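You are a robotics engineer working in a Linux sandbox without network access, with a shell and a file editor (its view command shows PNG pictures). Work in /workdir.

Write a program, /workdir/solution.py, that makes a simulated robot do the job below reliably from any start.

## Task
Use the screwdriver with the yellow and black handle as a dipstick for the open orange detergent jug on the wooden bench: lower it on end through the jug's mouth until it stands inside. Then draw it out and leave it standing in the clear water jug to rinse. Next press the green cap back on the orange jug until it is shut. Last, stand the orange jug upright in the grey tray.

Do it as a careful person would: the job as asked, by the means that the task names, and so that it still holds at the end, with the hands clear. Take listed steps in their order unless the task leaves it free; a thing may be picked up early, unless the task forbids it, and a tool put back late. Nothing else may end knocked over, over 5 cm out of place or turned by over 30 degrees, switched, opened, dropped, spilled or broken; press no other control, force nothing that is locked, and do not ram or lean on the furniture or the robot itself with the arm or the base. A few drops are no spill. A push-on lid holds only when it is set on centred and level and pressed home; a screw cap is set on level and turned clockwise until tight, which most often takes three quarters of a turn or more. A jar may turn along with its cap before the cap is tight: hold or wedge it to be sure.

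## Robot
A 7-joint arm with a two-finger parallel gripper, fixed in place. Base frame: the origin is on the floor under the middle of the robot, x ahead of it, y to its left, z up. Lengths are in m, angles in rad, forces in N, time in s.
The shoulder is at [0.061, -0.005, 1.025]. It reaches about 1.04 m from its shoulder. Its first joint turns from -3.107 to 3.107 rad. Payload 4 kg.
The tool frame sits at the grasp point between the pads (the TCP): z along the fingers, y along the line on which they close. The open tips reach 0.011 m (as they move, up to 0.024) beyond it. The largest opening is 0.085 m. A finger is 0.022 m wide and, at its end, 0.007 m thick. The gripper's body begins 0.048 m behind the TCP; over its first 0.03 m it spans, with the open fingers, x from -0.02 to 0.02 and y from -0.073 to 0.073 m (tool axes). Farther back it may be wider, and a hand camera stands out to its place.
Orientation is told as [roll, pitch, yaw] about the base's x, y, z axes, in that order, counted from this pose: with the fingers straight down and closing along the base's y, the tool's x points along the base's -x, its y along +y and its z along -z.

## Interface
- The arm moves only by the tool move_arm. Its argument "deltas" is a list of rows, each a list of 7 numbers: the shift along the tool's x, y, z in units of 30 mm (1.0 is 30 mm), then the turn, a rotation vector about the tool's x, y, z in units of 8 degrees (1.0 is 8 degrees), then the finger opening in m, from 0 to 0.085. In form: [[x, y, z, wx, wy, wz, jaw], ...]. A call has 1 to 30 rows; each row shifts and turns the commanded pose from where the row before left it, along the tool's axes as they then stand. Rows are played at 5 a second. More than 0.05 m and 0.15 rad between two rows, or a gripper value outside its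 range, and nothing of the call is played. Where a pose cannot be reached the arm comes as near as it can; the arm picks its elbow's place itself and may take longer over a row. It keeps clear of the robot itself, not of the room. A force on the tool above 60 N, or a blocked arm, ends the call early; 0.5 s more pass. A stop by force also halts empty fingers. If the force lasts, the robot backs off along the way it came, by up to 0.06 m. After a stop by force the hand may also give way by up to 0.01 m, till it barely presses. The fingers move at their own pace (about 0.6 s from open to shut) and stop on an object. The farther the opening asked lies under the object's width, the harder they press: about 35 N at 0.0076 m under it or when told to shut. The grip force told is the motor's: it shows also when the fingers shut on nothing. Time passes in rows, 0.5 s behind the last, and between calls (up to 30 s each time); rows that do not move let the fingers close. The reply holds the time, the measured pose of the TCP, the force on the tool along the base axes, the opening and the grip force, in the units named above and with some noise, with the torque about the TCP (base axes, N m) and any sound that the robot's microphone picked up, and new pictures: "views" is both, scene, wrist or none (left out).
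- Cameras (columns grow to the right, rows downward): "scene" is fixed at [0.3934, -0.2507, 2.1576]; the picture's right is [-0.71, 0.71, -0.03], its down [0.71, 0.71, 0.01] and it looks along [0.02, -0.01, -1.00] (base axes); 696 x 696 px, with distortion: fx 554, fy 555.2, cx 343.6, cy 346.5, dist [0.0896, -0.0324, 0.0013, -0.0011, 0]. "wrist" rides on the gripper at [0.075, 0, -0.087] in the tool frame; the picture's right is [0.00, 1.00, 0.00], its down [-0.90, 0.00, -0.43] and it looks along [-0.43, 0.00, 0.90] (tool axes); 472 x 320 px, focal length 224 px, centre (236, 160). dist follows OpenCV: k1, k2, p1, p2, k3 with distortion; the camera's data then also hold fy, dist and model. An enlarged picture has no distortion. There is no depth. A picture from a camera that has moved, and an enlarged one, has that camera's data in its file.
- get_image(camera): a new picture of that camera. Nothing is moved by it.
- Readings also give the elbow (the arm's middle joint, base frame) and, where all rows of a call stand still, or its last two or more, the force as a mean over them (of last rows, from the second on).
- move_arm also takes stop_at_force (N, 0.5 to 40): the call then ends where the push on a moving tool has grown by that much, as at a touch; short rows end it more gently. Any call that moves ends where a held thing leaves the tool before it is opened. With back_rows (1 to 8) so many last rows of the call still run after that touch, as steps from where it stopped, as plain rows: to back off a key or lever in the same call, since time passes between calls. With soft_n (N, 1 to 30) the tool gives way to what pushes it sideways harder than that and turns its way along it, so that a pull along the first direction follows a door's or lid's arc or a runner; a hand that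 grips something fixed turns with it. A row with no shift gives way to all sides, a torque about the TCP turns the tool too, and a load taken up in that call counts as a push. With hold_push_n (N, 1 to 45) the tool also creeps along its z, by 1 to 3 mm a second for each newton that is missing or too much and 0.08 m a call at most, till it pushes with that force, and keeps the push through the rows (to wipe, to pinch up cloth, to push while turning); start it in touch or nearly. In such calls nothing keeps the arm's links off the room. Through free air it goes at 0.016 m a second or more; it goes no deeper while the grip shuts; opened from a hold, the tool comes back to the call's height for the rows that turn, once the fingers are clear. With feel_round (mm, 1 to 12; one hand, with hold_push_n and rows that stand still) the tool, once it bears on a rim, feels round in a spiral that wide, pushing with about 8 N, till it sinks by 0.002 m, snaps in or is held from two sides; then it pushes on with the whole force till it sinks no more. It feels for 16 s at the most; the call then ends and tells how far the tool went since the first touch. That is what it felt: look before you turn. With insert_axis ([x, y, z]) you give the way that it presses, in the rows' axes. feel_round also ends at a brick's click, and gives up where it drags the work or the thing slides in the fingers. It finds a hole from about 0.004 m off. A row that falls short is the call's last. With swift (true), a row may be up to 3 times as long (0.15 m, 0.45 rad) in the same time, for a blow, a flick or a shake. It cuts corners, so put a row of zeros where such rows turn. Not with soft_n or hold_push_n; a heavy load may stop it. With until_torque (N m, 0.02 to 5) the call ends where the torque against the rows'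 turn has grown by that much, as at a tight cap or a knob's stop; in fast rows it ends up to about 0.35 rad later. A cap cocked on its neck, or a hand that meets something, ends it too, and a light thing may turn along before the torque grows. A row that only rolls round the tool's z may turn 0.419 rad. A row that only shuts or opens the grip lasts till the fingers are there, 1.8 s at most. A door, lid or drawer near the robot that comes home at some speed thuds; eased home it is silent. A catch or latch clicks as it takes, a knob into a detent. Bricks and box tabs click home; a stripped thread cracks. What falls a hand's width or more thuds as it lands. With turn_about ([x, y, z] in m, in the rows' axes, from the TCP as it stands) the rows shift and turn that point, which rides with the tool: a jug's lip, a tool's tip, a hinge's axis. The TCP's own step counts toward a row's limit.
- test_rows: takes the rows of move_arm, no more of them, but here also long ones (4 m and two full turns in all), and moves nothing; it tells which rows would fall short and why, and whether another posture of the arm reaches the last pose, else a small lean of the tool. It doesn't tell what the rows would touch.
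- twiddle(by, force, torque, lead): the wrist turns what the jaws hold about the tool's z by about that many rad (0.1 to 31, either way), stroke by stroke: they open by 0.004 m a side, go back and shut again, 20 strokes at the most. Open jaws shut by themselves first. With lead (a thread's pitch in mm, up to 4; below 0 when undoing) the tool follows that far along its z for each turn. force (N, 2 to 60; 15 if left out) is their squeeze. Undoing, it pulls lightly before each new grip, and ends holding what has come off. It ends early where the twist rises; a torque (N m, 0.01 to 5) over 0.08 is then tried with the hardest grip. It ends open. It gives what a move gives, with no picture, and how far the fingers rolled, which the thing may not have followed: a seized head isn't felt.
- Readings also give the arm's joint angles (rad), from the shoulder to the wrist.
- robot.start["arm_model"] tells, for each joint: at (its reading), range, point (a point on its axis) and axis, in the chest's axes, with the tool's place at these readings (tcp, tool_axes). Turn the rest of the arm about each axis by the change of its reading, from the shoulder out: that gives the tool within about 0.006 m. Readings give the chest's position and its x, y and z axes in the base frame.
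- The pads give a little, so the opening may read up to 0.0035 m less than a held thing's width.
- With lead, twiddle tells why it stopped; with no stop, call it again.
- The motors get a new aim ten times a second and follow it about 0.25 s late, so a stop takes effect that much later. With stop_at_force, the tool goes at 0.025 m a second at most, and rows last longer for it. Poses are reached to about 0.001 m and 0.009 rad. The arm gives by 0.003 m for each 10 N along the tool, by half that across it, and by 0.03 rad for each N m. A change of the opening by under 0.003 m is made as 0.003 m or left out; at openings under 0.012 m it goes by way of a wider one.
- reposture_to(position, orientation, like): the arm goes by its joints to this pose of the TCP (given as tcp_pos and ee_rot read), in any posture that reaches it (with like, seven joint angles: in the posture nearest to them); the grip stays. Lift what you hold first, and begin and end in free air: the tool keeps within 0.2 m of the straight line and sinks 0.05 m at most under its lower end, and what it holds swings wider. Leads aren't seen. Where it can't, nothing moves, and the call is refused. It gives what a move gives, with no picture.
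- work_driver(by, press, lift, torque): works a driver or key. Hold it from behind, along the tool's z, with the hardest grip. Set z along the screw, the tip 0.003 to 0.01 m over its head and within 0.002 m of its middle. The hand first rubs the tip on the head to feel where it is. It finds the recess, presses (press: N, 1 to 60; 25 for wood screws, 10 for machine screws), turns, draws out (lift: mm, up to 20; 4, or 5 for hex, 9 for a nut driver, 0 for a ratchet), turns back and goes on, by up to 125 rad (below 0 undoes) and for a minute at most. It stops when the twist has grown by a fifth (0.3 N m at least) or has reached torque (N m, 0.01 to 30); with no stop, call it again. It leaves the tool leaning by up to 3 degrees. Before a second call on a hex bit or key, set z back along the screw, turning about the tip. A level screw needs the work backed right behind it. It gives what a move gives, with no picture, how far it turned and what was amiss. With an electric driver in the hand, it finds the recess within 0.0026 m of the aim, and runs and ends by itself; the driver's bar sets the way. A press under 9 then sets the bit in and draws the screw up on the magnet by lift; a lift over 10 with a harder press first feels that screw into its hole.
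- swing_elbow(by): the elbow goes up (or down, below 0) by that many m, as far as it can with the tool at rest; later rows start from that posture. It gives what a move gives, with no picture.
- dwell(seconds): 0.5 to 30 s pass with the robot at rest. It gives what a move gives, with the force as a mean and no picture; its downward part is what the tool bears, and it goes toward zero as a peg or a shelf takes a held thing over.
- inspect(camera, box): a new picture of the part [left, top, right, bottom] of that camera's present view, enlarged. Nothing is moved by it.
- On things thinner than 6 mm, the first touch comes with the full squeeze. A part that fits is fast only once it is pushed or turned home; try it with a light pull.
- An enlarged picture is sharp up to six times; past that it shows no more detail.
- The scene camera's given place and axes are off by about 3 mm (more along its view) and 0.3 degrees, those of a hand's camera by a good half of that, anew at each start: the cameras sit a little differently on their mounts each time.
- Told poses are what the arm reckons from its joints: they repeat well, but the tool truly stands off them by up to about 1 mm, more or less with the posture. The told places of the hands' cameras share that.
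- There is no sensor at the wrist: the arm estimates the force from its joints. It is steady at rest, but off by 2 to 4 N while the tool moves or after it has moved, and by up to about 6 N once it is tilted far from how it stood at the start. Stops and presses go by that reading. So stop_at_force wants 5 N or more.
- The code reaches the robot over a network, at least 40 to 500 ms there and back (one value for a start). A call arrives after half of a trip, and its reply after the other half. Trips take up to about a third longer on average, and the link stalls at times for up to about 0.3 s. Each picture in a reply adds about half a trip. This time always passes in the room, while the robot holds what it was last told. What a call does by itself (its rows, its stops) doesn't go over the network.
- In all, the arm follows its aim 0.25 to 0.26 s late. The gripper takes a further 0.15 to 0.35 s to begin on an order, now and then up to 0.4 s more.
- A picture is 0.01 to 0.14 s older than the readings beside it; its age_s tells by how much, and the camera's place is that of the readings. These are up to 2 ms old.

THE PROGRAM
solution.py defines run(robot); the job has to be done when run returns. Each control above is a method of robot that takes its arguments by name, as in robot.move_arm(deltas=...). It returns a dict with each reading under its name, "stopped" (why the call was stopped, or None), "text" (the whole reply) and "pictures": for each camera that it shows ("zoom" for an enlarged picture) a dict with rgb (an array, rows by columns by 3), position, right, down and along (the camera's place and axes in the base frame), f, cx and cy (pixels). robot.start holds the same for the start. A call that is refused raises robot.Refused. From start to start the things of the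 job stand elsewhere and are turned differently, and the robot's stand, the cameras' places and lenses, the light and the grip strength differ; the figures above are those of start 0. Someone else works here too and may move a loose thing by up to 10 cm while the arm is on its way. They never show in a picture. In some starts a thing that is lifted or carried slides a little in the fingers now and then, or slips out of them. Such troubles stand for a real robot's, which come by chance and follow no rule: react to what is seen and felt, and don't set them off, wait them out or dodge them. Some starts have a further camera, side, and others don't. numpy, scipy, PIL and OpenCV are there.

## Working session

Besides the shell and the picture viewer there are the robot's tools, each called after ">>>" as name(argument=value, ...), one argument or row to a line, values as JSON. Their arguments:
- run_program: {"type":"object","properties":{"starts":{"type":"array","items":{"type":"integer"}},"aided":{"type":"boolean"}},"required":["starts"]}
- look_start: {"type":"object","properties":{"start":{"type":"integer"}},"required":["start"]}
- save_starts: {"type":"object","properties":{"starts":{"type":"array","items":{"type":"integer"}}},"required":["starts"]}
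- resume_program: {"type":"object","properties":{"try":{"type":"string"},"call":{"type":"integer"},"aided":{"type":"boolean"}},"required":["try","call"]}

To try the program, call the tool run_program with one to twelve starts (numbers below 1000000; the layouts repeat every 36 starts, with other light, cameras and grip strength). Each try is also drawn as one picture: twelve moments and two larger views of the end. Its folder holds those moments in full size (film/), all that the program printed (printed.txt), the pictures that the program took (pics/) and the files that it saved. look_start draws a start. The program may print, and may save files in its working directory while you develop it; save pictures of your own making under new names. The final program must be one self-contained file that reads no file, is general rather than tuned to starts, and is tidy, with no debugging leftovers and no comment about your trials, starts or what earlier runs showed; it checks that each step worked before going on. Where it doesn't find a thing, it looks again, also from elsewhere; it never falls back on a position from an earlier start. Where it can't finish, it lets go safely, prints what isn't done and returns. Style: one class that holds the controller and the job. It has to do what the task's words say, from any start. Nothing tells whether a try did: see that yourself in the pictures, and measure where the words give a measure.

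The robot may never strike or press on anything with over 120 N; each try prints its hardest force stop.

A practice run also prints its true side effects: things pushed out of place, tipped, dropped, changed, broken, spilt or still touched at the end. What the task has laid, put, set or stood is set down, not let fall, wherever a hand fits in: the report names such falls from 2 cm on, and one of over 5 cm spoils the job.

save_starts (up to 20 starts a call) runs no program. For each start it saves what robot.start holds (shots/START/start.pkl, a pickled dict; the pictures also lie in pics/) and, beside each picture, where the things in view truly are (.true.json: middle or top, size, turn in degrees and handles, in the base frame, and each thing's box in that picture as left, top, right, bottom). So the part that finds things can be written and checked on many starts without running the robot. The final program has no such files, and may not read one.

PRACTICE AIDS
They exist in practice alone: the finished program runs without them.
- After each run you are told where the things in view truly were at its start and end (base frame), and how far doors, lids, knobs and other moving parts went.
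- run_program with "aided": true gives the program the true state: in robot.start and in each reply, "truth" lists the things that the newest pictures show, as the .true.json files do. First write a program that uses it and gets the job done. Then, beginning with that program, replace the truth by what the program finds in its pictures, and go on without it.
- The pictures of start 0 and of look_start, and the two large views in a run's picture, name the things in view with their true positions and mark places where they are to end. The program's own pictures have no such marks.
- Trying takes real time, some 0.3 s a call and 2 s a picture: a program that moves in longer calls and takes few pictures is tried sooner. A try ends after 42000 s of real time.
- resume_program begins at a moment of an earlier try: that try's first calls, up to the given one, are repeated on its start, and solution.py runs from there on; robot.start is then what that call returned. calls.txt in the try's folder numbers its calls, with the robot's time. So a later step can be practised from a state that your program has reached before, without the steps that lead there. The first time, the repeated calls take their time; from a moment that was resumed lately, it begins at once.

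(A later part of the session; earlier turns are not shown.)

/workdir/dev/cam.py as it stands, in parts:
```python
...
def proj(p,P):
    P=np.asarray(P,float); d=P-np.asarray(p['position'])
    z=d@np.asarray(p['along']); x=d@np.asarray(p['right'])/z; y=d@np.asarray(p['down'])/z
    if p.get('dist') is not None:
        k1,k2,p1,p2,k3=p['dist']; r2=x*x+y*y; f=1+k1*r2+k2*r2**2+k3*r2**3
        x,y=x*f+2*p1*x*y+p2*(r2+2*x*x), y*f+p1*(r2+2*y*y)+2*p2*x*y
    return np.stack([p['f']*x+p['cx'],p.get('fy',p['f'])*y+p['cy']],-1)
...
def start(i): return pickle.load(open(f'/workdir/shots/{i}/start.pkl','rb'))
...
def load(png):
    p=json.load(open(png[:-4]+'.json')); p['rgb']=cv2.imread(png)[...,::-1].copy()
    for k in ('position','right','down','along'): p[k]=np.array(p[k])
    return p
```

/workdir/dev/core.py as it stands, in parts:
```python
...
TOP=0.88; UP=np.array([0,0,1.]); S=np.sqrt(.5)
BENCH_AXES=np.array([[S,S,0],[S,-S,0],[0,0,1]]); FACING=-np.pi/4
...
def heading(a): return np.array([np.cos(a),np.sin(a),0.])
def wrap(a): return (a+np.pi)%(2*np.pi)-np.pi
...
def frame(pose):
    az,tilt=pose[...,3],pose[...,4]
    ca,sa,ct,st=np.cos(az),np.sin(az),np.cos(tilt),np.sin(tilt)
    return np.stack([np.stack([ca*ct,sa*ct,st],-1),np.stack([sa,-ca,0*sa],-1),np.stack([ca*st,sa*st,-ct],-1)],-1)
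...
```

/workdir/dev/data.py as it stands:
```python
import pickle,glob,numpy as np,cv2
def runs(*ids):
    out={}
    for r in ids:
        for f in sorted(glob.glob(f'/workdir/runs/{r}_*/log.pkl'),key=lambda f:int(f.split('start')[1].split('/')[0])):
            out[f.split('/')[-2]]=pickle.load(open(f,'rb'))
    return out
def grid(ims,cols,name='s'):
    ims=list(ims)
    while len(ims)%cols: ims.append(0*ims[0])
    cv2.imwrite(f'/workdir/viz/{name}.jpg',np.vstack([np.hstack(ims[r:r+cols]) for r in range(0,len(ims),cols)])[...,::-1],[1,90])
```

View /workdir/viz/s.jpg

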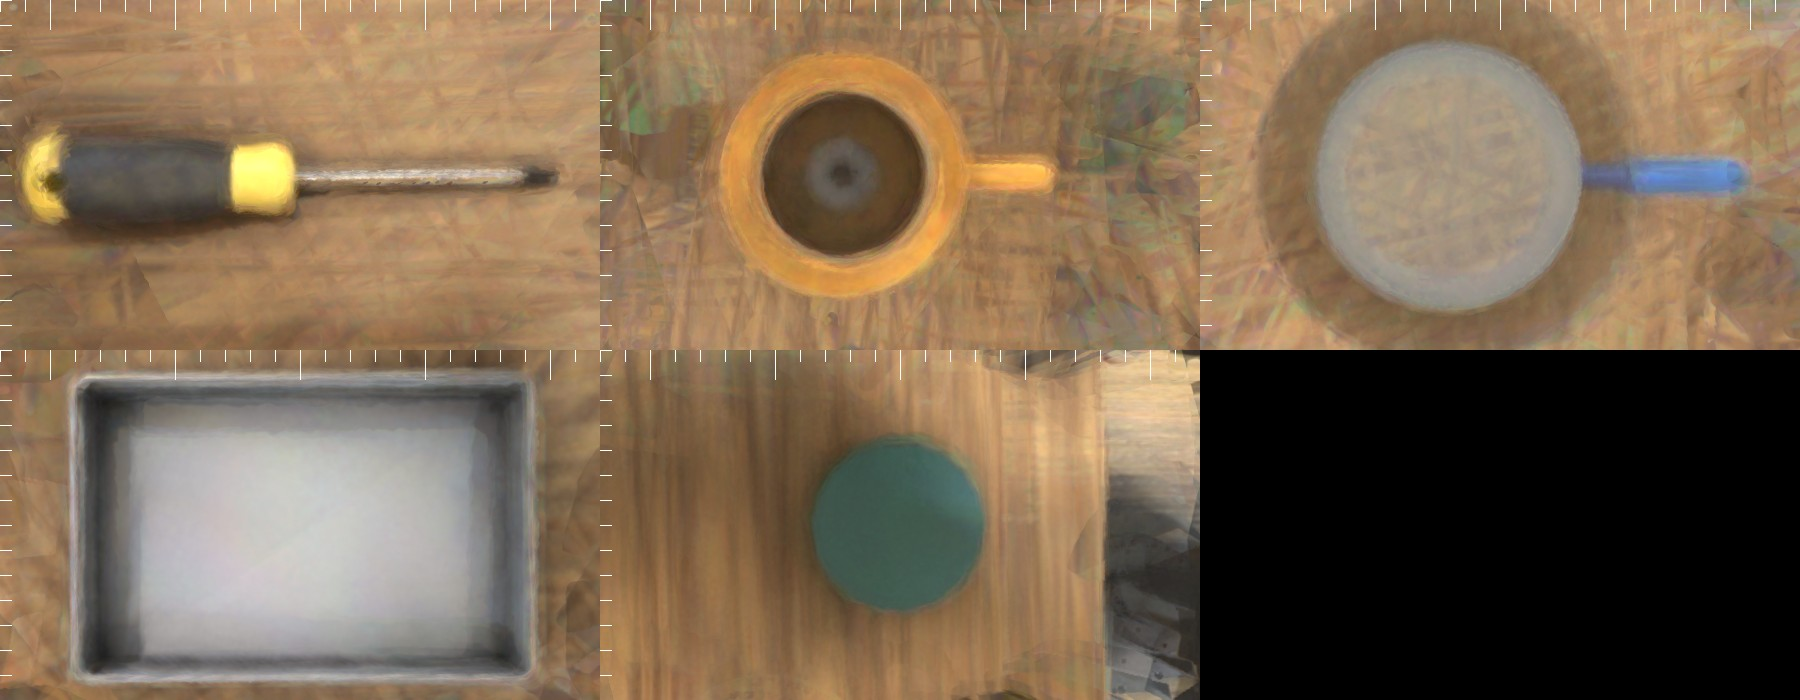

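```bash
cd /workdir/dev; cat > eyes.py <<'E'
import numpy as np, cv2
from core import TOP,UP,S,BENCH_AXES,FACING,frame,heading,wrap
def lathe(*profile,axis=2):
    a=np.linspace(0,2*np.pi,24,endpoint=False)
    return np.roll(np.vstack([np.c_[r*np.cos(a),r*np.sin(a),h+0*a] for h,r in profile]),axis-2,1)
def block(*sides): return np.array(np.meshgrid(*sides),float).reshape(3,-1).T
def bar(a,b,r): return np.vstack([r*np.vstack([np.eye(3),-np.eye(3)])+(x,0,z) for x,z in(a,b)])
COLOURS=['none','orange','yellow','dark','green','blue','water','glass','grey','wood','bare']
WEIGHT=np.array([0,1,2,.7,1,4,1,.5,1,1,1],np.float32)
CAP=lathe((0,.036),(.038,.034))
JUG=[('orange',lathe((0,.045),(.006,.048),(.115,.048),(.147,.03))),('orange',bar((.045,.11),(.084,.104),.0065)),('orange',bar((.086,.102),(.086,.04),.0065)),('orange',bar((.045,.03),(.084,.038),.0065))]
SHAPES={
 'jug':JUG+[('orange',lathe((.147,.0295),(.165,.0295))),('none',lathe((.1651,.028)))],
 'shut jug':JUG+[('green',CAP+(0,0,.151))],
 'cap':[('green',CAP)],
 'water':[('water',lathe((0,.046),(.075,.052))),('glass',lathe((.075,.052),(.15,.0565))),('blue',bar((.058,.138),(.09,.13),.006)),('blue',bar((.093,.128),(.088,.06),.006)),('blue',bar((.054,.048),(.086,.058),.006))],
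 'driver':[('yellow',lathe((.007,.005),(.004,.012),(-.002,.016),(-.011,.017),axis=0)),('dark',lathe((-.012,.0165),(-.04,.017),(-.076,.014),axis=0)),('yellow',lathe((-.077,.0128),(-.098,.0128),(-.102,.009),axis=0)),('dark',lathe((-.102,.003),(-.207,.003),axis=0))],
 'tray':[('grey',block((-.09,.09),(-.06,.06),(0,.03)))],
 'bench':[('wood',block((0,.1),(-.52,.52),(0,))),('bare',block((-.06,0),(-.52,.52),(0,))),('wood',block((.1,.25),(.44,.52),(0,))),('wood',block((.1,.25),(-.52,-.44),(0,))),('bare',block((0,.25),(.52,.56),(0,))),('bare',block((0,.25),(-.56,-.52),(0,)))]}
# colour, height and radius of the patch by which a thing is first spotted
SPOT={'jug':('orange',.09,.035),'shut jug':('green',.18,.02),'cap':('green',.025,.02),'water':('water',.06,.03),'driver':('yellow',.016,.008),'tray':('grey',.015,.04)}
REST={'driver':.0155}
FINGER=np.array([[(0,275),(25,260),(60,262),(88,243),(118,206),(142,190),(154,192),(159,218),(132,283),(131,320),(0,320)],
                 [(0,318),(112,232),(150,234),(166,215),(178,188),(195,182),(203,186),(204,215),(196,262),(193,320),(0,320)]],float)
def place(pose,points): return pose[:3]+points@(frame(pose)*(1,-1,-1)).T
class Eyes:
    @staticmethod
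    def chroma(rgb):
        l=np.log(cv2.GaussianBlur(rgb.astype(np.float32),(0,0),.7)+4)
        return np.dstack([l[...,0]-l[...,1],l[...,1]-l[...,2]])
    @staticmethod
    def project(view,points):
        d=(points-view['position'])@np.array([view['right'],view['down'],view['along']]).T
        return d[...,:2]/np.maximum(d[...,2:],.02)*view['f']+(view['cx'],view['cy'])
    def prepare(self,picture,width):
        a,b=np.moveaxis(self.chroma(picture['rgb'])-self.wood,2,0)
        hue=(a-.17*b+.045)/.05; pale=-.6*a-.8*b; tint=.8*a-.6*b
        neutral=np.minimum((.17-np.abs(tint))/.05,(.62-pale)/.08); wood=(.075-np.hypot(a,b))/.04
        e=dict(none=0*a,orange=np.minimum((.3*a+b-.17)/.1,hue),yellow=np.minimum.reduce([(b-a-.17)/.1,-hue,(b+.1)/.1]),dark=np.minimum((pale-.15)/.1,neutral),
               green=np.minimum((-tint-.13)/.08,(pale-.2)/.15),blue=np.minimum((pale-.55)/.15,(tint+.2)/.08),water=np.minimum((pale-.12)/.08,neutral),grey=np.minimum((pale-.2)/.12,neutral),wood=wood,bare=-wood)
        e['glass']=np.maximum(e['water'],-.1)
        seen=np.ones(a.shape,np.uint8); seen[305:,172:300]=0
        outline=FINGER[0]+(FINGER[1]-FINGER[0])*(.085-width)/.052
        for side in(outline,outline*(-1,1)+(472,0)): cv2.fillPoly(seen,[side.astype(np.int32)],0)
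        seen=cv2.erode(seen,np.ones((5,5)))
        return dict(picture,seen=seen,evidence=np.clip(np.dstack([e[c] for c in COLOURS]),-1,1).astype(np.float32)*seen[...,None])
    def render(self,view,name,pose):
        parts=[(COLOURS.index(c),place(pose,p)) for c,p in SHAPES[name]]
        parts.sort(key=lambda p:-np.linalg.norm(p[1].mean(0)-view['position']))
        hulls=[cv2.convexHull(self.project(view,p).astype(np.float32))[:,0] for _,p in parts]
        corners=np.vstack(hulls); size=view['seen'].shape[::-1]
        lo=np.clip(corners.min(0)-8,0,np.subtract(size,1)).astype(int); hi=np.clip(corners.max(0)+9,lo+1,size).astype(int)
        label=np.zeros((hi-lo)[::-1],np.uint8)
        for (c,_),hull in zip(parts,hulls):
            d=hull-hull.mean(0); hull=hull-.5*d/np.maximum(np.hypot(*d.T),.5)[:,None]
            cv2.fillConvexPoly(label,((hull-lo)*16).round().astype(np.int32),c,8,4)
        return label,np.s_[lo[1]:hi[1],lo[0]:hi[0]]
    def score(self,views,name,pose):
        total=0
        for v in views:
            label,box=self.render(v,name,pose)
            total+=(np.take_along_axis(v['evidence'][box],label[...,None],2)[...,0]*WEIGHT[label]).sum()*np.sum((pose[:3]-v['position'])**2)*0+(np.take_along_axis(v['evidence'][box],label[...,None],2)[...,0]*WEIGHT[label]).sum() if 0 else (np.take_along_axis(v['evidence'][box],label[...,None],2)[...,0]*WEIGHT[label]).sum()
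        return total
    def quality(self,views,name,pose,detail=False):
        hit=np.zeros(len(COLOURS)); area=hit.copy(); spill=ring=1e-9; key=COLOURS.index(SPOT[name][0]) if name in SPOT else 0
        for v in views:
            label,box=self.render(v,name,pose); e=v['evidence'][box]; seen=v['seen'][box]
            hit+=np.bincount(label.ravel(),np.take_along_axis(e,label[...,None],2).ravel(),len(hit)); area+=np.bincount(label.ravel(),seen.ravel(),len(hit))
            halo=(cv2.dilate(label,np.ones((15,15)))>0)&(cv2.dilate(label,np.ones((5,5)))==0)&(seen>0)
            spill+=np.maximum(e[...,key][halo],0).sum(); ring+=halo.sum()
        if detail: return {COLOURS[i]:round(hit[i]/area[i],2) for i in range(1,len(hit)) if area[i]},round(spill/ring,2)
        used=[i for i in range(1,len(hit)) if area[i]>20 and COLOURS[i]!='glass']
        return np.mean(hit[used]/area[used])-spill/ring if used else -1
    def refine(self,views,name,pose,steps,rounds=6):
        best=self.score(views,name,pose); steps=np.array(steps,float)
        for _ in range(rounds):
            for _ in range(8):
                before=best
                for step in np.vstack([steps,-steps]):
                    s=self.score(views,name,pose+step)
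                    if s>best: best,pose=s,pose+step
                if best==before: break
            steps=steps/2
        return pose
    FLAT=np.diag([.008,.008,0,.12,0])[[0,1,3]]
    def turn_to_fit(self,views,name,pose):
        return max((pose+(0,0,0,a,0) for a in np.linspace(-np.pi,np.pi,48,endpoint=False)),key=lambda p:self.score(views,name,p))
    def search(self,views,name):
        colour,height,radius=SPOT[name]
        grid=place(self.bench,np.stack(np.meshgrid(np.arange(0,.38,.005),np.arange(-.52,.52,.005),[height]),-1)[:,:,0])
        votes=count=0
        for v in views:
            at=self.project(v,grid).astype(np.float32)
            votes=votes+cv2.remap(np.maximum(v['evidence'][...,COLOURS.index(colour)],0),at,None,cv2.INTER_LINEAR); count=count+cv2.remap(v['seen'],at,None,cv2.INTER_NEAREST)
        votes=cv2.GaussianBlur(votes/np.maximum(count,1),(0,0),radius/.005,borderType=cv2.BORDER_CONSTANT)
        peaks=(votes==cv2.dilate(votes,np.ones((5,5))))&(votes>.15); found=[]
        for p in grid[peaks][np.argsort(-votes[peaks])[:6]]:
            pose=np.array([p[0],p[1],TOP+REST.get(name,0),0,0])
            for rounds in(2,6):
                pose=self.refine(views,name,self.turn_to_fit(views,name,pose),self.FLAT,rounds)
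            found.append((self.quality(views,name,pose),pose))
        return sorted(found,key=lambda f:-f[0])
E
python - <<'E'
import re
s=open('eyes.py').read()
a=s.index("            total+=(np.take"); b=s.index("        return total")
s=s[:a]+"            total+=(np.take_along_axis(v['evidence'][box],label[...,None],2)[...,0]*WEIGHT[label]).sum()\n"+s[b:]
open('eyes.py','w').write(s)
E
cat > e3.py <<'E'
from data import *; from eyes import *; import json,time,cam,sys
np.set_printoptions(precision=1,suppress=True,linewidth=200)
off=json.load(open('off.json'))
NAMES={'jug':('detergent jug',.024),'water':('water jug',.023),'cap':('detergent jug cap',0),'tray':('odds and ends tray',0),'driver':('flat screwdriver',.104)}
def tpose(T,n):
    k,o=NAMES[n]; t=T[k]; a=np.radians(t['yaw']); p=np.array(t['centre'])-o*heading(a)
    return np.array([p[0],p[1],TOP+REST.get(n,0),a+(np.pi if n=='driver' else 0),0])
def err(n,p,t):
    d=p-t; return np.r_[d[:2]*1000,0 if n=='cap' else np.degrees(wrap(2*d[3])/2 if n=='tray' else wrap(d[3]))]
def setup(L):
    E=Eyes(); E.wood=np.median(E.chroma(L[1]['pic']['rgb'])[60:170,100:380].reshape(-1,2),0)
    V=[E.prepare(e['pic'],e['reading']['grip_width']) for e in L[:3]]
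    c=[np.r_[BENCH_AXES.T@[u,.457+v,TOP],FACING,0] for u in(-.05,0,.05) for v in np.arange(-.09,.1,.03)]
    E.bench=E.refine(V,'bench',max(c,key=lambda p:E.score(V,'bench',p)),[[.014,.014,0,0,0],[.014,-.014,0,0,0],[0,0,0,.02,0]],4)
    return E,V
if __name__=='__main__':
  for k,L in runs(*sys.argv[1:]).items():
    t0=time.time(); E,V=setup(L); i=k.split('start')[1]; T={}
    for e in L[::-1]: T.update({n:o for n,o in e['T'].items()})
    T.update(L[3]['T'])
    print(k,'bench',((BENCH_AXES@E.bench[:3])[:2]-[0,.457]-off[i])*1000,'%.1f'%np.degrees(E.bench[3]-FACING),end=' ')
    for n in NAMES:
        f=E.search(V,n)
        if not f: print(n,'NONE',end=' '); continue
        t=tpose(T,n); rest=[q for q,p in f if np.linalg.norm(p[:2]-t[:2])>.03]
        print('|',n,'%.2f'%f[0][0],err(n,f[0][1],t).round().astype(int),'%.2f'%rest[0] if rest else '',end=' ')
    print('%.0fs'%(time.time()-t0))
E
python e3.py 007 008 009; python - <<'E'
import cam,numpy as np
print(np.ptp([cam.start(i)['chest position'] for i in range(36)],0), np.ptp([cam.start(i)['tcp_pos'] for i in range(36)],0)); m=cam.start(0)['arm_model']; print(m if not isinstance(m,dict) else {k:v for k,v in m.items()})
E
```

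```text
007_start0 bench [ 7.4 -7.4] 0.1 | jug 0.55 [-3  2 -1]  | water 0.58 [ 3  3 -1] 0.45 | cap 0.88 [1 1 0] -1.00 | tray 0.86 [4 2 0] 0.66 | driver 0.72 [0 3 0] 0.51 3s
008_start1 bench [-6.5  7.9] 0.4 | jug 0.79 [ 3  3 -2]  | water 0.53 [188 -36 159] 0.53 | cap 0.88 [ 2 -1  0]  | tray 0.93 [ 3 -1  0] 0.52 | driver 0.66 [ 3 -2 -1] 0.55 2s
008_start2 bench [ 4.5 -0.9] 0.1 | jug 0.42 [-2 -4  1]  | water 0.74 [0 2 1] 0.47 | cap 0.84 [ 2 -2  0]  | tray 0.94 [ 3 -2 -1] 0.69 | driver 0.63 [ 0 -4  0] 0.42 2s
008_start3 bench [4.5 6.6] 0.1 | jug 0.54 [ 5 -1 -2]  | water 0.47 [178 -86 -38] 0.47 | cap 0.94 [2 2 0]  | tray 0.93 [3 2 0] 0.68 | driver 0.72 [ 0 -1 -1] 0.39 3s
008_start4 bench [-4.5 -1.9] 0.1 | jug 0.64 [-3  3 -2]  | water 0.50 [180 -35 106] 0.50 | cap 0.91 [-1  2  0]  | tray 0.93 [-2  3 -1] 0.57 | driver 0.50 [ 407  533 -141] 0.50 2s
008_start5 bench [-3.5  4.8] 0.0 | jug 0.50 [ 5 -4 -2]  | water 0.56 [204 -97 -66] 0.56 | cap 0.73 [ 2 -2  0]  | tray 0.88 [ 2 -2  0] 0.69 | driver 0.47 [ 0 -1  0] 0.28 2s
008_start6 bench [-0.5  0.4] 0.1 | jug 0.70 [4 1 1]  | water 0.57 [ 152 -147 -119] 0.57 | cap 0.66 [2 0 0]  | tray 0.92 [ 2 -1  1] 0.69 | driver 0.48 [ 340  627 -100] 0.48 2s
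009_start7 bench [6.9 6.8] 0.1 | jug 0.77 [ 3  5 -2]  | water 0.64 [523 438 175] 0.64 | cap 0.90 [6 2 0]  | tray 0.94 [7 2 1] 0.71 | driver 0.67 [ 5  2 -1] 0.35 2s
009_start8 bench [ 4.5 -0.9] 0.0 | jug 0.65 [ 0 -1 -2]  | water 0.79 [-1  3  2] 0.47 | cap 0.85 [4 0 0] -0.62 | tray 0.92 [ 3 -2  0] 0.66 | driver 0.66 [1 1 0] 0.40 3s
009_start9 bench [-0.   6.9] 0.1 | jug 0.34 [ 3 -1  1]  | water 0.53 [ 174 -127  179] 0.53 | cap 0.64 [ 0 -1  0]  | tray 0.85 [ 0 -1  0] 0.49 | driver 0.57 [  86  -30 -179] 0.57 3s
009_start10 bench [ 1.5 -0.9] -0.1 | jug 0.54 [ 0 -5  1]  | water 0.65 [ 603  422 -174] 0.65 | cap 0.91 [-1 -3  0]  | tray 0.96 [ 0 -4  0] 0.68 | driver 0.70 [-4 -3  0] 0.47 2s
009_start11 bench [2.9 4.9] 0.0 | jug 0.48 [ 3  9 -3]  | water 0.51 [ 236  -51 -107] 0.51 | cap 0.88 [1 5 0] -0.61 | tray 0.95 [1 6 0] 0.49 | driver 0.66 [2 7 0] 0.37 3s
009_start12 bench [ 2.9 -1.2] 0.0 | jug 0.57 [ 4 -5 -2]  | water 0.74 [0 1 0] 0.56 | cap 0.23 [ 5 -2  0]  | tray 0.89 [ 3 -2 -1] 0.70 | driver 0.68 [ 2 -1 -1] 0.39 2s
009_start13 bench [-0.6  7.5] 0.0 | jug 0.45 [ 1 -4 -2]  | water 0.47 [ 212 -105   -7] 0.47 | cap 0.91 [ 4 -3  0] -0.62 | tray 0.94 [ 5 -4 -1] 0.67 | driver 0.68 [ 2  0 -1] 0.53 3s
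009_start14 bench [6.5 7.4] 0.6 | jug 0.59 [ 2  0 -3]  | water 0.59 [ 3 -4  2] 0.48 | cap 0.64 [ 6 -1  0]  | tray 0.91 [ 6  1 -1] 0.47 | driver 0.68 [ 3 -3  0] 0.40 3s
[0.0004 0.0005 0.0005] [0.4289 0.4097 0.0011]
{'at': [0.20403, 0.03857, 0.50999, 1.21091, -0.01868, 1.89578, -2.84209], 'range': [[-3.05433, 3.05433], [-2.19911, 2.19911], [-3.05433, 3.05433], [0.03491, 2.53073], [-3.05433, 3.05433], [-2.04204, 2.04204], [-3.05433, 3.05433]], 'point': [[0.06, 0.0, -0.1284], [0.0611, -0.0053, 0.0], [0.0703, -0.0099, 0.2102], [0.0802, -0.0021, 0.4203], [0.2707, -0.0543, 0.487], [0.3667, -0.0837, 0.5209], [0.3668, -0.0838, 0.3535]], 'axis': [[0.0, 0.0, 1.0], [-0.2025, 0.9793, 0.0], [-0.0377, -0.0078, -0.9993], [0.3009, 0.9535, -0.0188], [-0.9052, 0.2794, -0.3204], [0.2953, 0.9554, -0.0012], [-0.0007, 0.0015, 1.0]], 'slides': [False, False, False, False, False, False, False], 'tcp': [0.367, -0.084, 0.2114], 'tool_axes': [[-1.0, 0.0002, -0.0007], [0.0002, 1.0, -0.0015], [0.0007, -0.0015, -1.0]]}
```

```bash
cd /workdir/dev; cat > e4.py <<'E'
from e3 import *
def overlay(E,v,items):
    im=v['rgb'].copy()
    for n,p,col in items:
        for c,pts in SHAPES[n]: cv2.polylines(im,[(cv2.convexHull(E.project(v,place(p,pts)).astype(np.float32))*16).astype(np.int32)],True,col,1,cv2.LINE_AA,4)
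    return im
def emap(v,*cs): return np.clip(128+127*np.dstack([v['evidence'][...,COLOURS.index(c)] for c in cs]),0,255).astype(np.uint8)
if __name__=='__main__':
  ims=[]
  for k,L in runs('008','009').items():
    if k.split('start')[1] not in('1','4','7','9','10','13'): continue
    E,V=setup(L); T=L[4]['T']; t=tpose(T,'water'); f=E.search(V,'water')
    print(k,E.quality(V,'water',t,1),E.quality(V,'water',f[0][1],1),E.quality(V,'driver',tpose(T,'driver'),1),E.quality(V,'jug',tpose(T,'jug'),1))
    ims+=[overlay(E,V[2],[('water',f[0][1],(255,0,0))]),emap(V[2],'yellow','water','blue')]
  grid(ims,4)
E
python e4.py | sed 's/np.float64//g'
```

```text
008_start1 ({'blue': (0.28), 'water': (0.96), 'glass': (0.95)}, (0.39)) ({'water': (0.95), 'glass': (0.83)}, (0.43)) ({'yellow': (0.8), 'dark': (0.3)}, (0.0)) ({'orange': (0.83)}, (0.07))
008_start4 ({'blue': (0.22), 'water': (0.96), 'glass': (0.93)}, (0.45)) ({'water': (0.96), 'glass': (0.9)}, (0.47)) ({'yellow': (0.17), 'dark': (0.0)}, (0.03)) ({'orange': (0.65)}, (0.06))
009_start7 ({'blue': (0.05), 'water': (0.97), 'glass': (0.89)}, (0.44)) ({'water': (0.98), 'glass': (0.69)}, (0.34)) ({'yellow': (0.74), 'dark': (0.46)}, (0.0)) ({'orange': (0.86)}, (0.19))
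009_start9 ({'blue': (0.23), 'water': (0.89), 'glass': (0.66)}, (0.22)) ({'blue': (-1.0), 'water': (1.0), 'glass': (0.79)}, (0.46)) ({'yellow': (0.73), 'dark': (0.48)}, (0.0)) ({'orange': (0.4)}, (0.07))
009_start10 ({'blue': (0.34), 'water': (0.9), 'glass': (0.96)}, (0.43)) ({'water': (0.98), 'glass': (0.46)}, (0.33)) ({'yellow': (0.62), 'dark': (0.52)}, (0.0)) ({'orange': (0.65)}, (0.13))
009_start13 ({'blue': (0.42), 'water': (0.71), 'glass': (0.78)}, (0.29)) ({'water': (0.95), 'glass': (0.9)}, (0.48)) ({'yellow': (0.78), 'dark': (0.33)}, (0.0)) ({'orange': (0.61)}, (0.18))
```

View /workdir/viz/s.jpg

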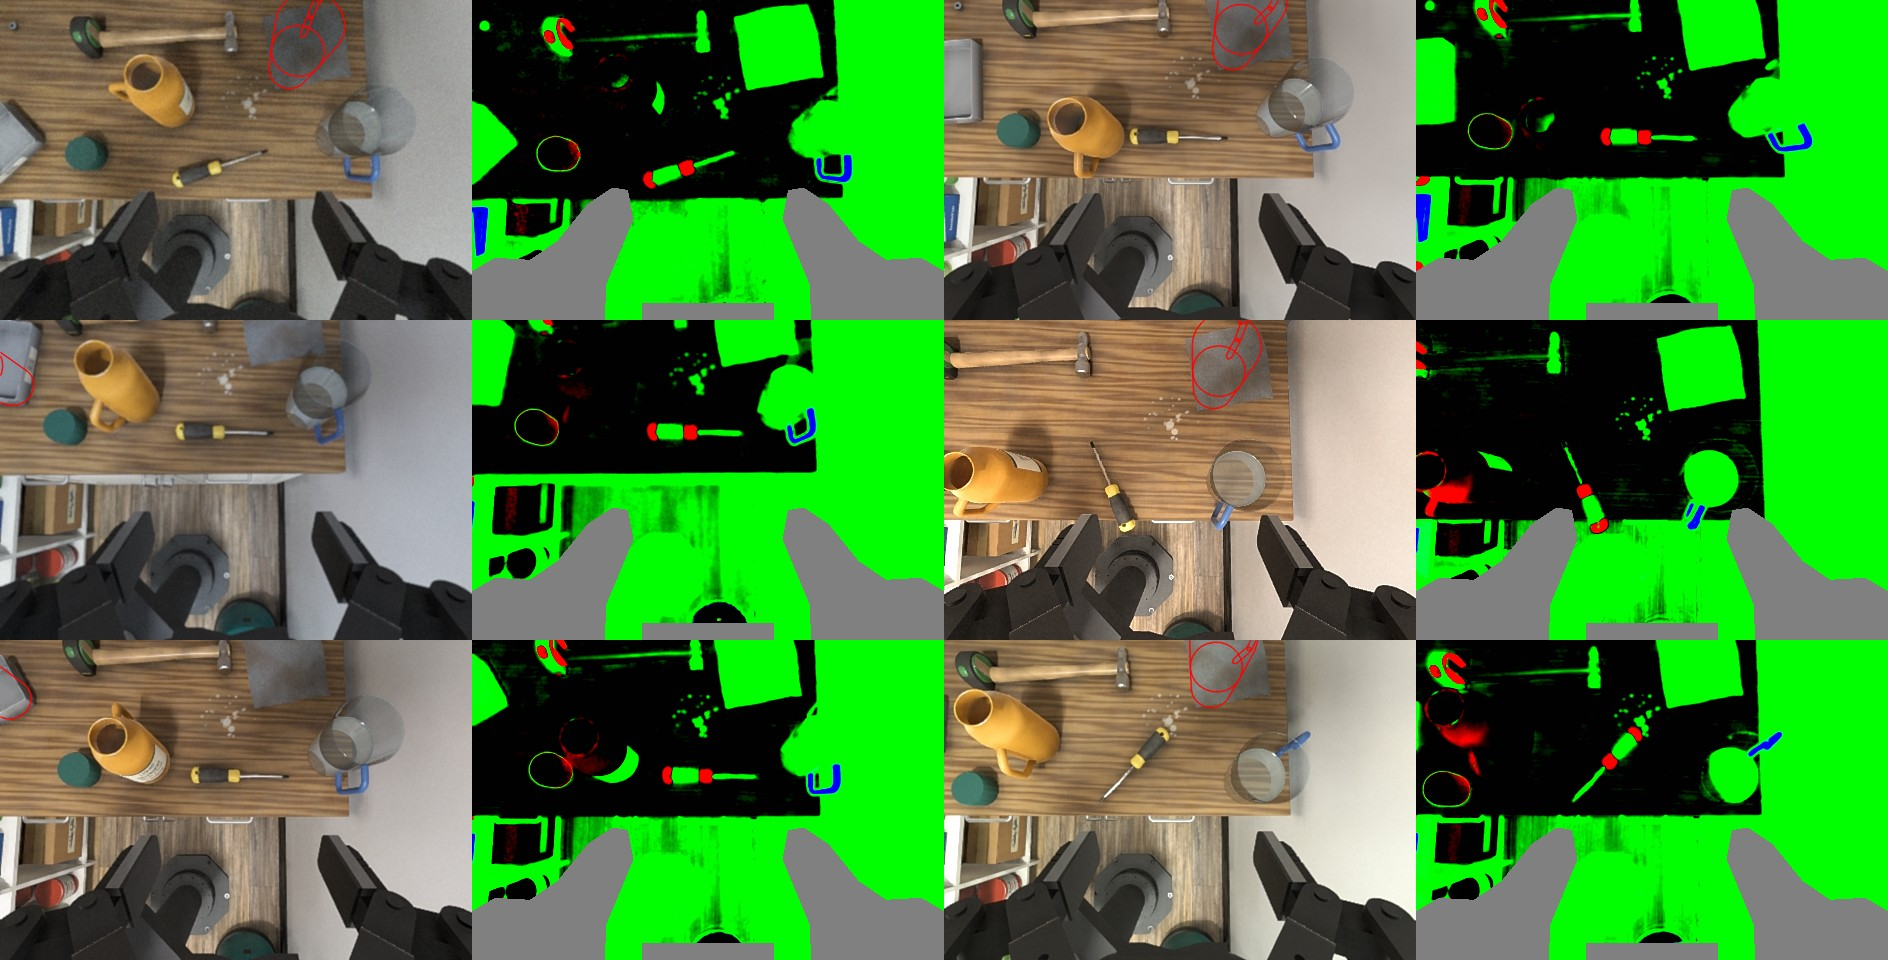

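```bash
cd /workdir/dev; python - <<'E'
s=open('eyes.py').read()
s=s.replace("'water','glass',","'water',").replace("[0,1,2,.7,1,4,1,.5,1,1,1]","[0,1,2,.7,1,3,1,1,1,1]").replace("('glass',lathe((.075,.052),(.15,.0565))),","").replace("        e['glass']=np.maximum(e['water'],-.1)\n","")
s=s.replace("hue=(a-.17*b+.045)/.05;","hue=(a-.17*b+.045+.06*(picture['rgb'][...,0]>243))/.05;")
s=s.replace("orange=np.minimum((.3*a+b-.17)/.1,hue),yellow=np.minimum.reduce([(b-a-.17)/.1,-hue,(b+.1)/.1])","orange=np.minimum((.3*a+b-.16)/.1,(a+.15)/.05),yellow=np.minimum.reduce([(b-a-.17)/.1,-hue,(b+.1)/.1,(a+.3)/.08])")
s=s.replace("""        used=[i for i in range(1,len(hit)) if area[i]>20 and COLOURS[i]!='glass']
        return np.mean(hit[used]/area[used])-spill/ring if used else -1""","""        used=list({COLOURS.index(c) for c,_ in SHAPES[name]}-{0})
        return np.mean((hit[used]-10)/(area[used]+10))-(spill/ring if len(used)==1 else 0)""")
s=s.replace("parts.sort(key=lambda p:-np.linalg.norm(p[1].mean(0)-view['position']))","parts.sort(key=lambda p:(COLOURS[p[0]]!='water',-np.linalg.norm(p[1].mean(0)-view['position'])))")
open('eyes.py','w').write(s)
E
cat > e5.py <<'E'
from e3 import *
acc={'water':[], 'jug':[]}
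for k,L in runs('007','008','009').items():
    E,V=setup(L); T=L[4]['T']
    for n,c in(('water','blue'),('jug','orange')):
        t=tpose(T,n); X,Z=np.meshgrid(np.arange(-.07,.12,.0003),np.arange(.18,-.01,-.0003)); P=place(t,np.stack([X,0*X,Z],-1))
        for v in V:
            d=v['position']-t[:3]; d/=np.linalg.norm(d)
            if abs(d@heading(t[3]+np.pi/2))>.38:
                q=E.project(v,P).astype(np.float32)
                if cv2.remap(v['seen'],q,None,0).mean()>.95: acc[n].append(cv2.remap(v['evidence'][...,COLOURS.index(c)],q,None,1))
ims=[]
for n,a in acc.items():
    print(len(a)); im=np.dstack([(128+127*np.mean(a,0)).astype(np.uint8)]*3).copy()
    for c,p in SHAPES[n]: cv2.polylines(im,[cv2.convexHull(np.c_[(p[:,0]+.07)/.0003,(.18-p[:,2])/.0003].astype(np.int32))],True,(255,0,0))
    for i in np.arange(0,.19,.01): im[:8,int(i/.0003)]=(0,255,0); im[int(i/.0003),-8:]=(0,255,0)
    ims.append(im)
grid(ims,2)
E
python e5.py
```

```text
2
7
```

View /workdir/viz/s.jpg

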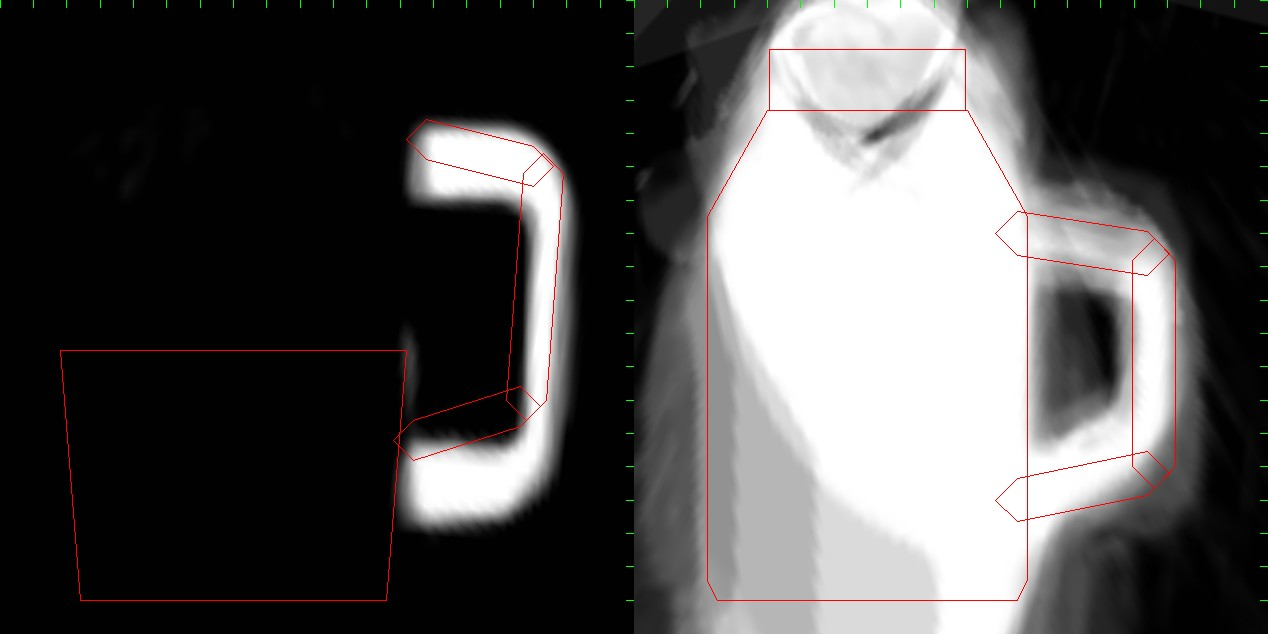

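```bash
cd /workdir/dev; python - <<'E'
s=open('eyes.py').read()
s=s.replace("('blue',bar((.058,.138),(.09,.13),.006)),('blue',bar((.093,.128),(.088,.06),.006)),('blue',bar((.054,.048),(.086,.058),.006))","('blue',bar((.06,.131),(.091,.131),.006)),('blue',bar((.095,.127),(.094,.042),.006)),('blue',bar((.056,.036),(.089,.036),.006))")
open('eyes.py','w').write(s)
E
python e3.py 007 008 009 | cut -c1-200
cat > e6.py <<'E'
from e4 import *
from scipy.spatial.transform import Rotation
def tool(e):
    r=e['reading']; R=Rotation.from_euler('xyz',r['ee_rot']).as_matrix()@np.diag([-1.,1,-1])
    return np.array([*r['tcp_pos'],np.arctan2(R[0,1],-R[1,1]),np.arctan2(R[2,0],-R[2,2])]),R
def hide(E,v,n,p):
    label,box=E.render(v,n,p); m=np.zeros_like(v['seen']); m[box]=label; keep=(cv2.dilate(m,np.ones((13,13)))==0)
    return dict(v,seen=v['seen']*keep,evidence=v['evidence']*keep[...,None])
def dtruth(o):
    c=np.array(o['centre']); a=np.array(o['handles'][0])-c; a/=np.linalg.norm(a); return c+a*.104,a
if __name__=='__main__':
  res={}
  for k,L in runs('008','009').items():
    E,V=setup(L); out=[]
    for j,e in enumerate(L):
        tag=e['tag']; n={'water':'water','jug':'jug','jug2':'jug','driver':'driver','pre':'driver','cap':'cap','cap_pre':'cap','tray':'tray','jug_side':'jug','water_side':'water','cap_side':'jug','jug_high':'jug','water_high':'water'}.get(tag)
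        if not n: continue
        v=E.prepare(e['pic'],e['reading']['grip_width']); P,R=tool(e)
        if tag[-4:] in('side','high'):
            v=hide(E,v,'cap',np.r_[P[:3]-UP*.024,0,0]) if tag=='cap_side' else hide(E,v,'driver',np.r_[P[:3]+R@[.0227,0,.0024],P[3],P[4]+.436])
        t=tpose(e['T'],n); p=E.refine([v],n,t+[.004,-.005,0,.06,0],E.FLAT)
        d=err(n,p,t); d[:2]=(heading(P[3])[:2]@d[:2],heading(P[3]+np.pi/2)[:2]@d[:2])
        res.setdefault(tag,[]).append(np.r_[d,E.quality([v],n,p)*10])
  for tag,r in res.items():
    r=np.array(r); print(tag.ljust(10),'mean',r.mean(0),'std',r.std(0),'max',np.abs(r).max(0)[:3],'minq %.1f'%r[:,3].min())
  for tag in('jug','jug2','cap_side','cap_pre','tray'): print(tag,np.array(res[tag])[:,0],np.array(res[tag])[:,1])
E
python e6.py
```

```text
007_start0 bench [ 7.4 -7.4] 0.1 | jug 0.80 [-3  2 -1]  | water 0.57 [ 0  0 -1] 0.12 | cap 0.88 [1 1 0] -2.00 | tray 0.86 [4 2 0] 0.66 | driver 0.70 [0 3 0] 0.49 2s
008_start1 bench [-6.5  7.9] 0.4 | jug 0.82 [ 4  3 -4]  | water 0.76 [-4 -8 -7] -0.01 | cap 0.87 [ 2 -1  0]  | tray 0.93 [ 3 -1  0] 0.51 | driver 0.64 [ 3 -2 -1] 0.37 2s
008_start2 bench [ 4.5 -0.9] 0.1 | jug 0.70 [-2 -4  1]  | water 0.52 [-2 -6  0] 0.13 | cap 0.83 [ 2 -2  0]  | tray 0.94 [ 3 -2 -1] 0.69 | driver 0.61 [ 0 -4  0] 0.40 2s
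008_start3 bench [4.5 6.6] 0.1 | jug 0.54 [ 6  0 -4]  | water 0.61 [-2 -5  1] 0.11 | cap 0.93 [2 2 0]  | tray 0.93 [3 2 0] 0.68 | driver 0.71 [ 0 -1 -1] 0.54 2s
008_start4 bench [-4.5 -1.9] 0.1 | jug 0.76 [-3  4 -1]  | water 0.76 [ -9 -17 -15] -0.00 | cap 0.90 [-1  2  0]  | tray 0.93 [-2  3 -1] 0.57 | driver 0.16 [-3  4  0] -0.09 2s
008_start5 bench [-3.5  4.8] 0.0 | jug 0.52 [ 4 -3 -2]  | water 0.64 [ -8 -21  14] 0.15 | cap 0.73 [ 2 -2  0]  | tray 0.88 [ 2 -2  0] 0.68 | driver 0.52 [402 526 167] 0.52 2s
008_start6 bench [-0.5  0.4] 0.1 | jug 0.72 [4 0 1] -0.59 | water 0.66 [  8 -10   9] -0.00 | cap 0.65 [2 0 0]  | tray 0.92 [ 2 -1  1] 0.69 | driver 0.24 [2 5 1] 0.13 2s
009_start7 bench [6.9 6.8] 0.1 | jug 0.79 [ 4  3 -2]  | water 0.72 [ -4 -13 -10] 0.10 | cap 0.89 [6 2 0]  | tray 0.94 [7 2 1] 0.71 | driver 0.66 [ 5  2 -1] 0.53 2s
009_start8 bench [ 4.5 -0.9] 0.0 | jug 0.75 [1 1 0]  | water 0.57 [ 0 -6 -1] 0.16 | cap 0.85 [4 0 0] -0.62 | tray 0.91 [ 3 -2  0] 0.65 | driver 0.64 [1 1 0] 0.39 2s
009_start9 bench [-0.   6.9] 0.1 | jug 0.66 [2 1 1]  | water 0.69 [-4 -2 -1] 0.15 | cap 0.63 [ 0 -1  0]  | tray 0.85 [ 0 -1  0] 0.49 | driver 0.50 [ 85 -31 178] 0.50 2s
009_start10 bench [ 1.5 -0.9] -0.1 | jug 0.58 [ 0 -2 -2]  | water 0.77 [-3 -1  3] 0.06 | cap 0.90 [-1 -3  0]  | tray 0.96 [ 0 -4  0] 0.67 | driver 0.65 [-4 -3  0] 0.46 2s
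009_start11 bench [2.9 4.9] 0.0 | jug 0.72 [ 4  9 -2]  | water 0.82 [-2  2  0] 0.06 | cap 0.88 [1 5 0] -0.61 | tray 0.94 [1 6 0] 0.48 | driver 0.63 [2 7 0] 0.34 2s
009_start12 bench [ 2.9 -1.2] 0.0 | jug 0.67 [ 2 -4  0]  | water 0.73 [ 3 -4  1] 0.10 | cap 0.22 [ 5 -2  0]  | tray 0.89 [ 3 -2 -1] 0.70 | driver 0.66 [ 2 -1 -1] 0.53 2s
009_start13 bench [-0.6  7.5] 0.0 | jug 0.69 [ 0 -4 -3]  | water 0.48 [-3 -8  3] 0.06 | cap 0.90 [ 4 -3  0] -0.62 | tray 0.93 [ 5 -4 -1] 0.67 | driver 0.66 [ 2  0 -1] 0.51 2s
009_start14 bench [6.5 7.4] 0.6 | jug 0.81 [ 1 -1 -4]  | water 0.43 [ 5 -7 -1] 0.34 | cap 0.63 [ 6 -1  0]  | tray 0.91 [ 6  1 -1] 0.47 | driver 0.66 [ 3 -3  0] 0.39 2s
water      mean [0.7 1.  2.1 6.7] std [3.3 3.1 0.9 0.4] max [5.7 6.2 3.4] minq 5.7
jug        mean [0.8 1.1 0.  7.7] std [1.7 2.  1.  0.8] max [3.7 5.3 2.6] minq 5.8
driver     mean [0.6 0.7 0.2 7.8] std [2.2 1.8 0.3 0.6] max [4.  3.9 0.6] minq 6.1
pre        mean [-1.3  1.1 -0.   6.3] std [1.9 1.8 0.4 0.6] max [3.7 5.2 0.9] minq 5.2
jug_side   mean [ 1.5  0.9 -0.   7.7] std [2.3 2.4 1.1 0.9] max [6.  5.8 2.1] minq 5.4
jug_high   mean [5.  2.1 3.5 6.9] std [2.  1.8 4.8 1.4] max [ 9.3  6.6 11.2] minq 2.5
water_side mean [ 7.2 -0.4  2.3  6.8] std [8.1 3.4 1.1 0.7] max [26.9  5.9  3.4] minq 5.8
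water_high mean [10.4  1.6  9.   1.1] std [ 4.8  5.6 14.2  2.3] max [22.5 16.5 34.4] minq -0.1
jug2       mean [0.9 1.4 0.  7.7] std [1.7 1.8 0.9 0.9] max [3.9 4.7 1.7] minq 5.4
cap        mean [0.7 0.6 0.  9.8] std [1.8 1.7 0.  0.1] max [3.7 4.2 0. ] minq 9.6
cap_pre    mean [1.8 0.6 0.  9.2] std [1.5 1.6 0.  0.7] max [4.  3.6 0. ] minq 7.9
cap_side   mean [1.4 1.3 2.5 7.8] std [2.  1.9 6.4 0.6] max [ 5.3  4.4 23.2] minq 6.6
tray       mean [ 1.1  0.8 -0.3  9.7] std [1.8 1.9 0.6 0.3] max [4.1 4.6 1.7] minq 9.0
jug [ 1.5  0.3  0.  -2.2  3.7  0.6  0.2  1.4  0.2 -0.1 -2.2  2.4  2.7  2.5] [ 2.9 -2.2  0.  -0.8  0.2  1.4  4.9  1.   0.2 -0.6  5.3 -0.6  1.6  1.7]
jug2 [ 1.4  0.7  0.3 -2.   3.5  1.1  0.4  1.1 -0.5  1.1 -1.7  2.7  3.9] [ 2.6 -1.9  0.1 -0.6  1.   1.7  4.7  1.   1.3 -0.1  4.1  2.3  1.4]
cap_side [ 2.8  1.7  1.5 -2.   3.6  0.3  0.8  2.1 -0.2  2.  -2.1  2.8  5.3] [ 3.  -2.5  0.6 -0.6  0.9  2.2  4.4  0.7  1.8 -0.7  4.4  1.4  1.2]
cap_pre [ 3.5  1.8 -1.2 -0.1  3.4  3.2  1.9  2.3  0.9  0.6  0.4  4.   2.7] [-0.1 -1.7  1.9 -1.4  0.4 -0.3  3.6  0.7  0.3 -1.   3.3  1.1  1.5]
tray [ 3.   0.6 -0.5 -2.8  3.1  1.5  2.   0.9  0.5  1.3 -1.4  4.1  1.3] [ 0.6 -1.4  0.6 -0.  -0.3  1.   4.6 -0.3 -0.1 -1.6  4.6  1.9  1.4]
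```

```bash
cd /workdir/dev; cat > e7.py <<'E'
from e6 import *
ims=[]; D=[]
for k,L in runs('008','009').items():
    E,V=setup(L)
    for e in L:
        if e['tag']=='water':
            v=E.prepare(e['pic'],.085); t=tpose(e['T'],'water'); p=E.refine([v],'water',t,E.FLAT); D.append([(p-t)[:3]@heading(t[3])*1000,(p-t)[:3]@heading(t[3]+np.pi/2)*1000])
        if e['tag']=='water_side' and len(ims)<12:
            v=E.prepare(e['pic'],e['reading']['grip_width']); t=tpose(e['T'],'water')
            ims+=[cv2.resize(x[:170,140:330],None,fx=1.6,fy=1.6) for x in(overlay(E,v,[('water',t,(255,0,0))]),emap(v,'yellow','water','blue'))]
print(np.mean(D,0),np.std(D,0)); A=ims; ims=[]
for k,L in runs('008','009').items():
    E,V=setup(L)
    for e in L:
        if e['tag'] in('lifted','jug_high','jug_free') and len(ims)<18 and k[-1] in '239':
            v=E.prepare(e['pic'],e['reading']['grip_width']); P,R=tool(e); p=np.r_[P[:3]+R@[.0227,0,.0024],P[3],P[4]+.436]
            ims+=[cv2.resize(x[140:310,140:330],None,fx=1.6,fy=1.6) for x in(overlay(E,v,[('driver',p,(255,0,0))]),emap(v,'yellow','dark','orange'))]
grid(A+ims,6)
E
python e7.py
```

```text
[ 2.4 -0.3] [2.4 1.5]
```

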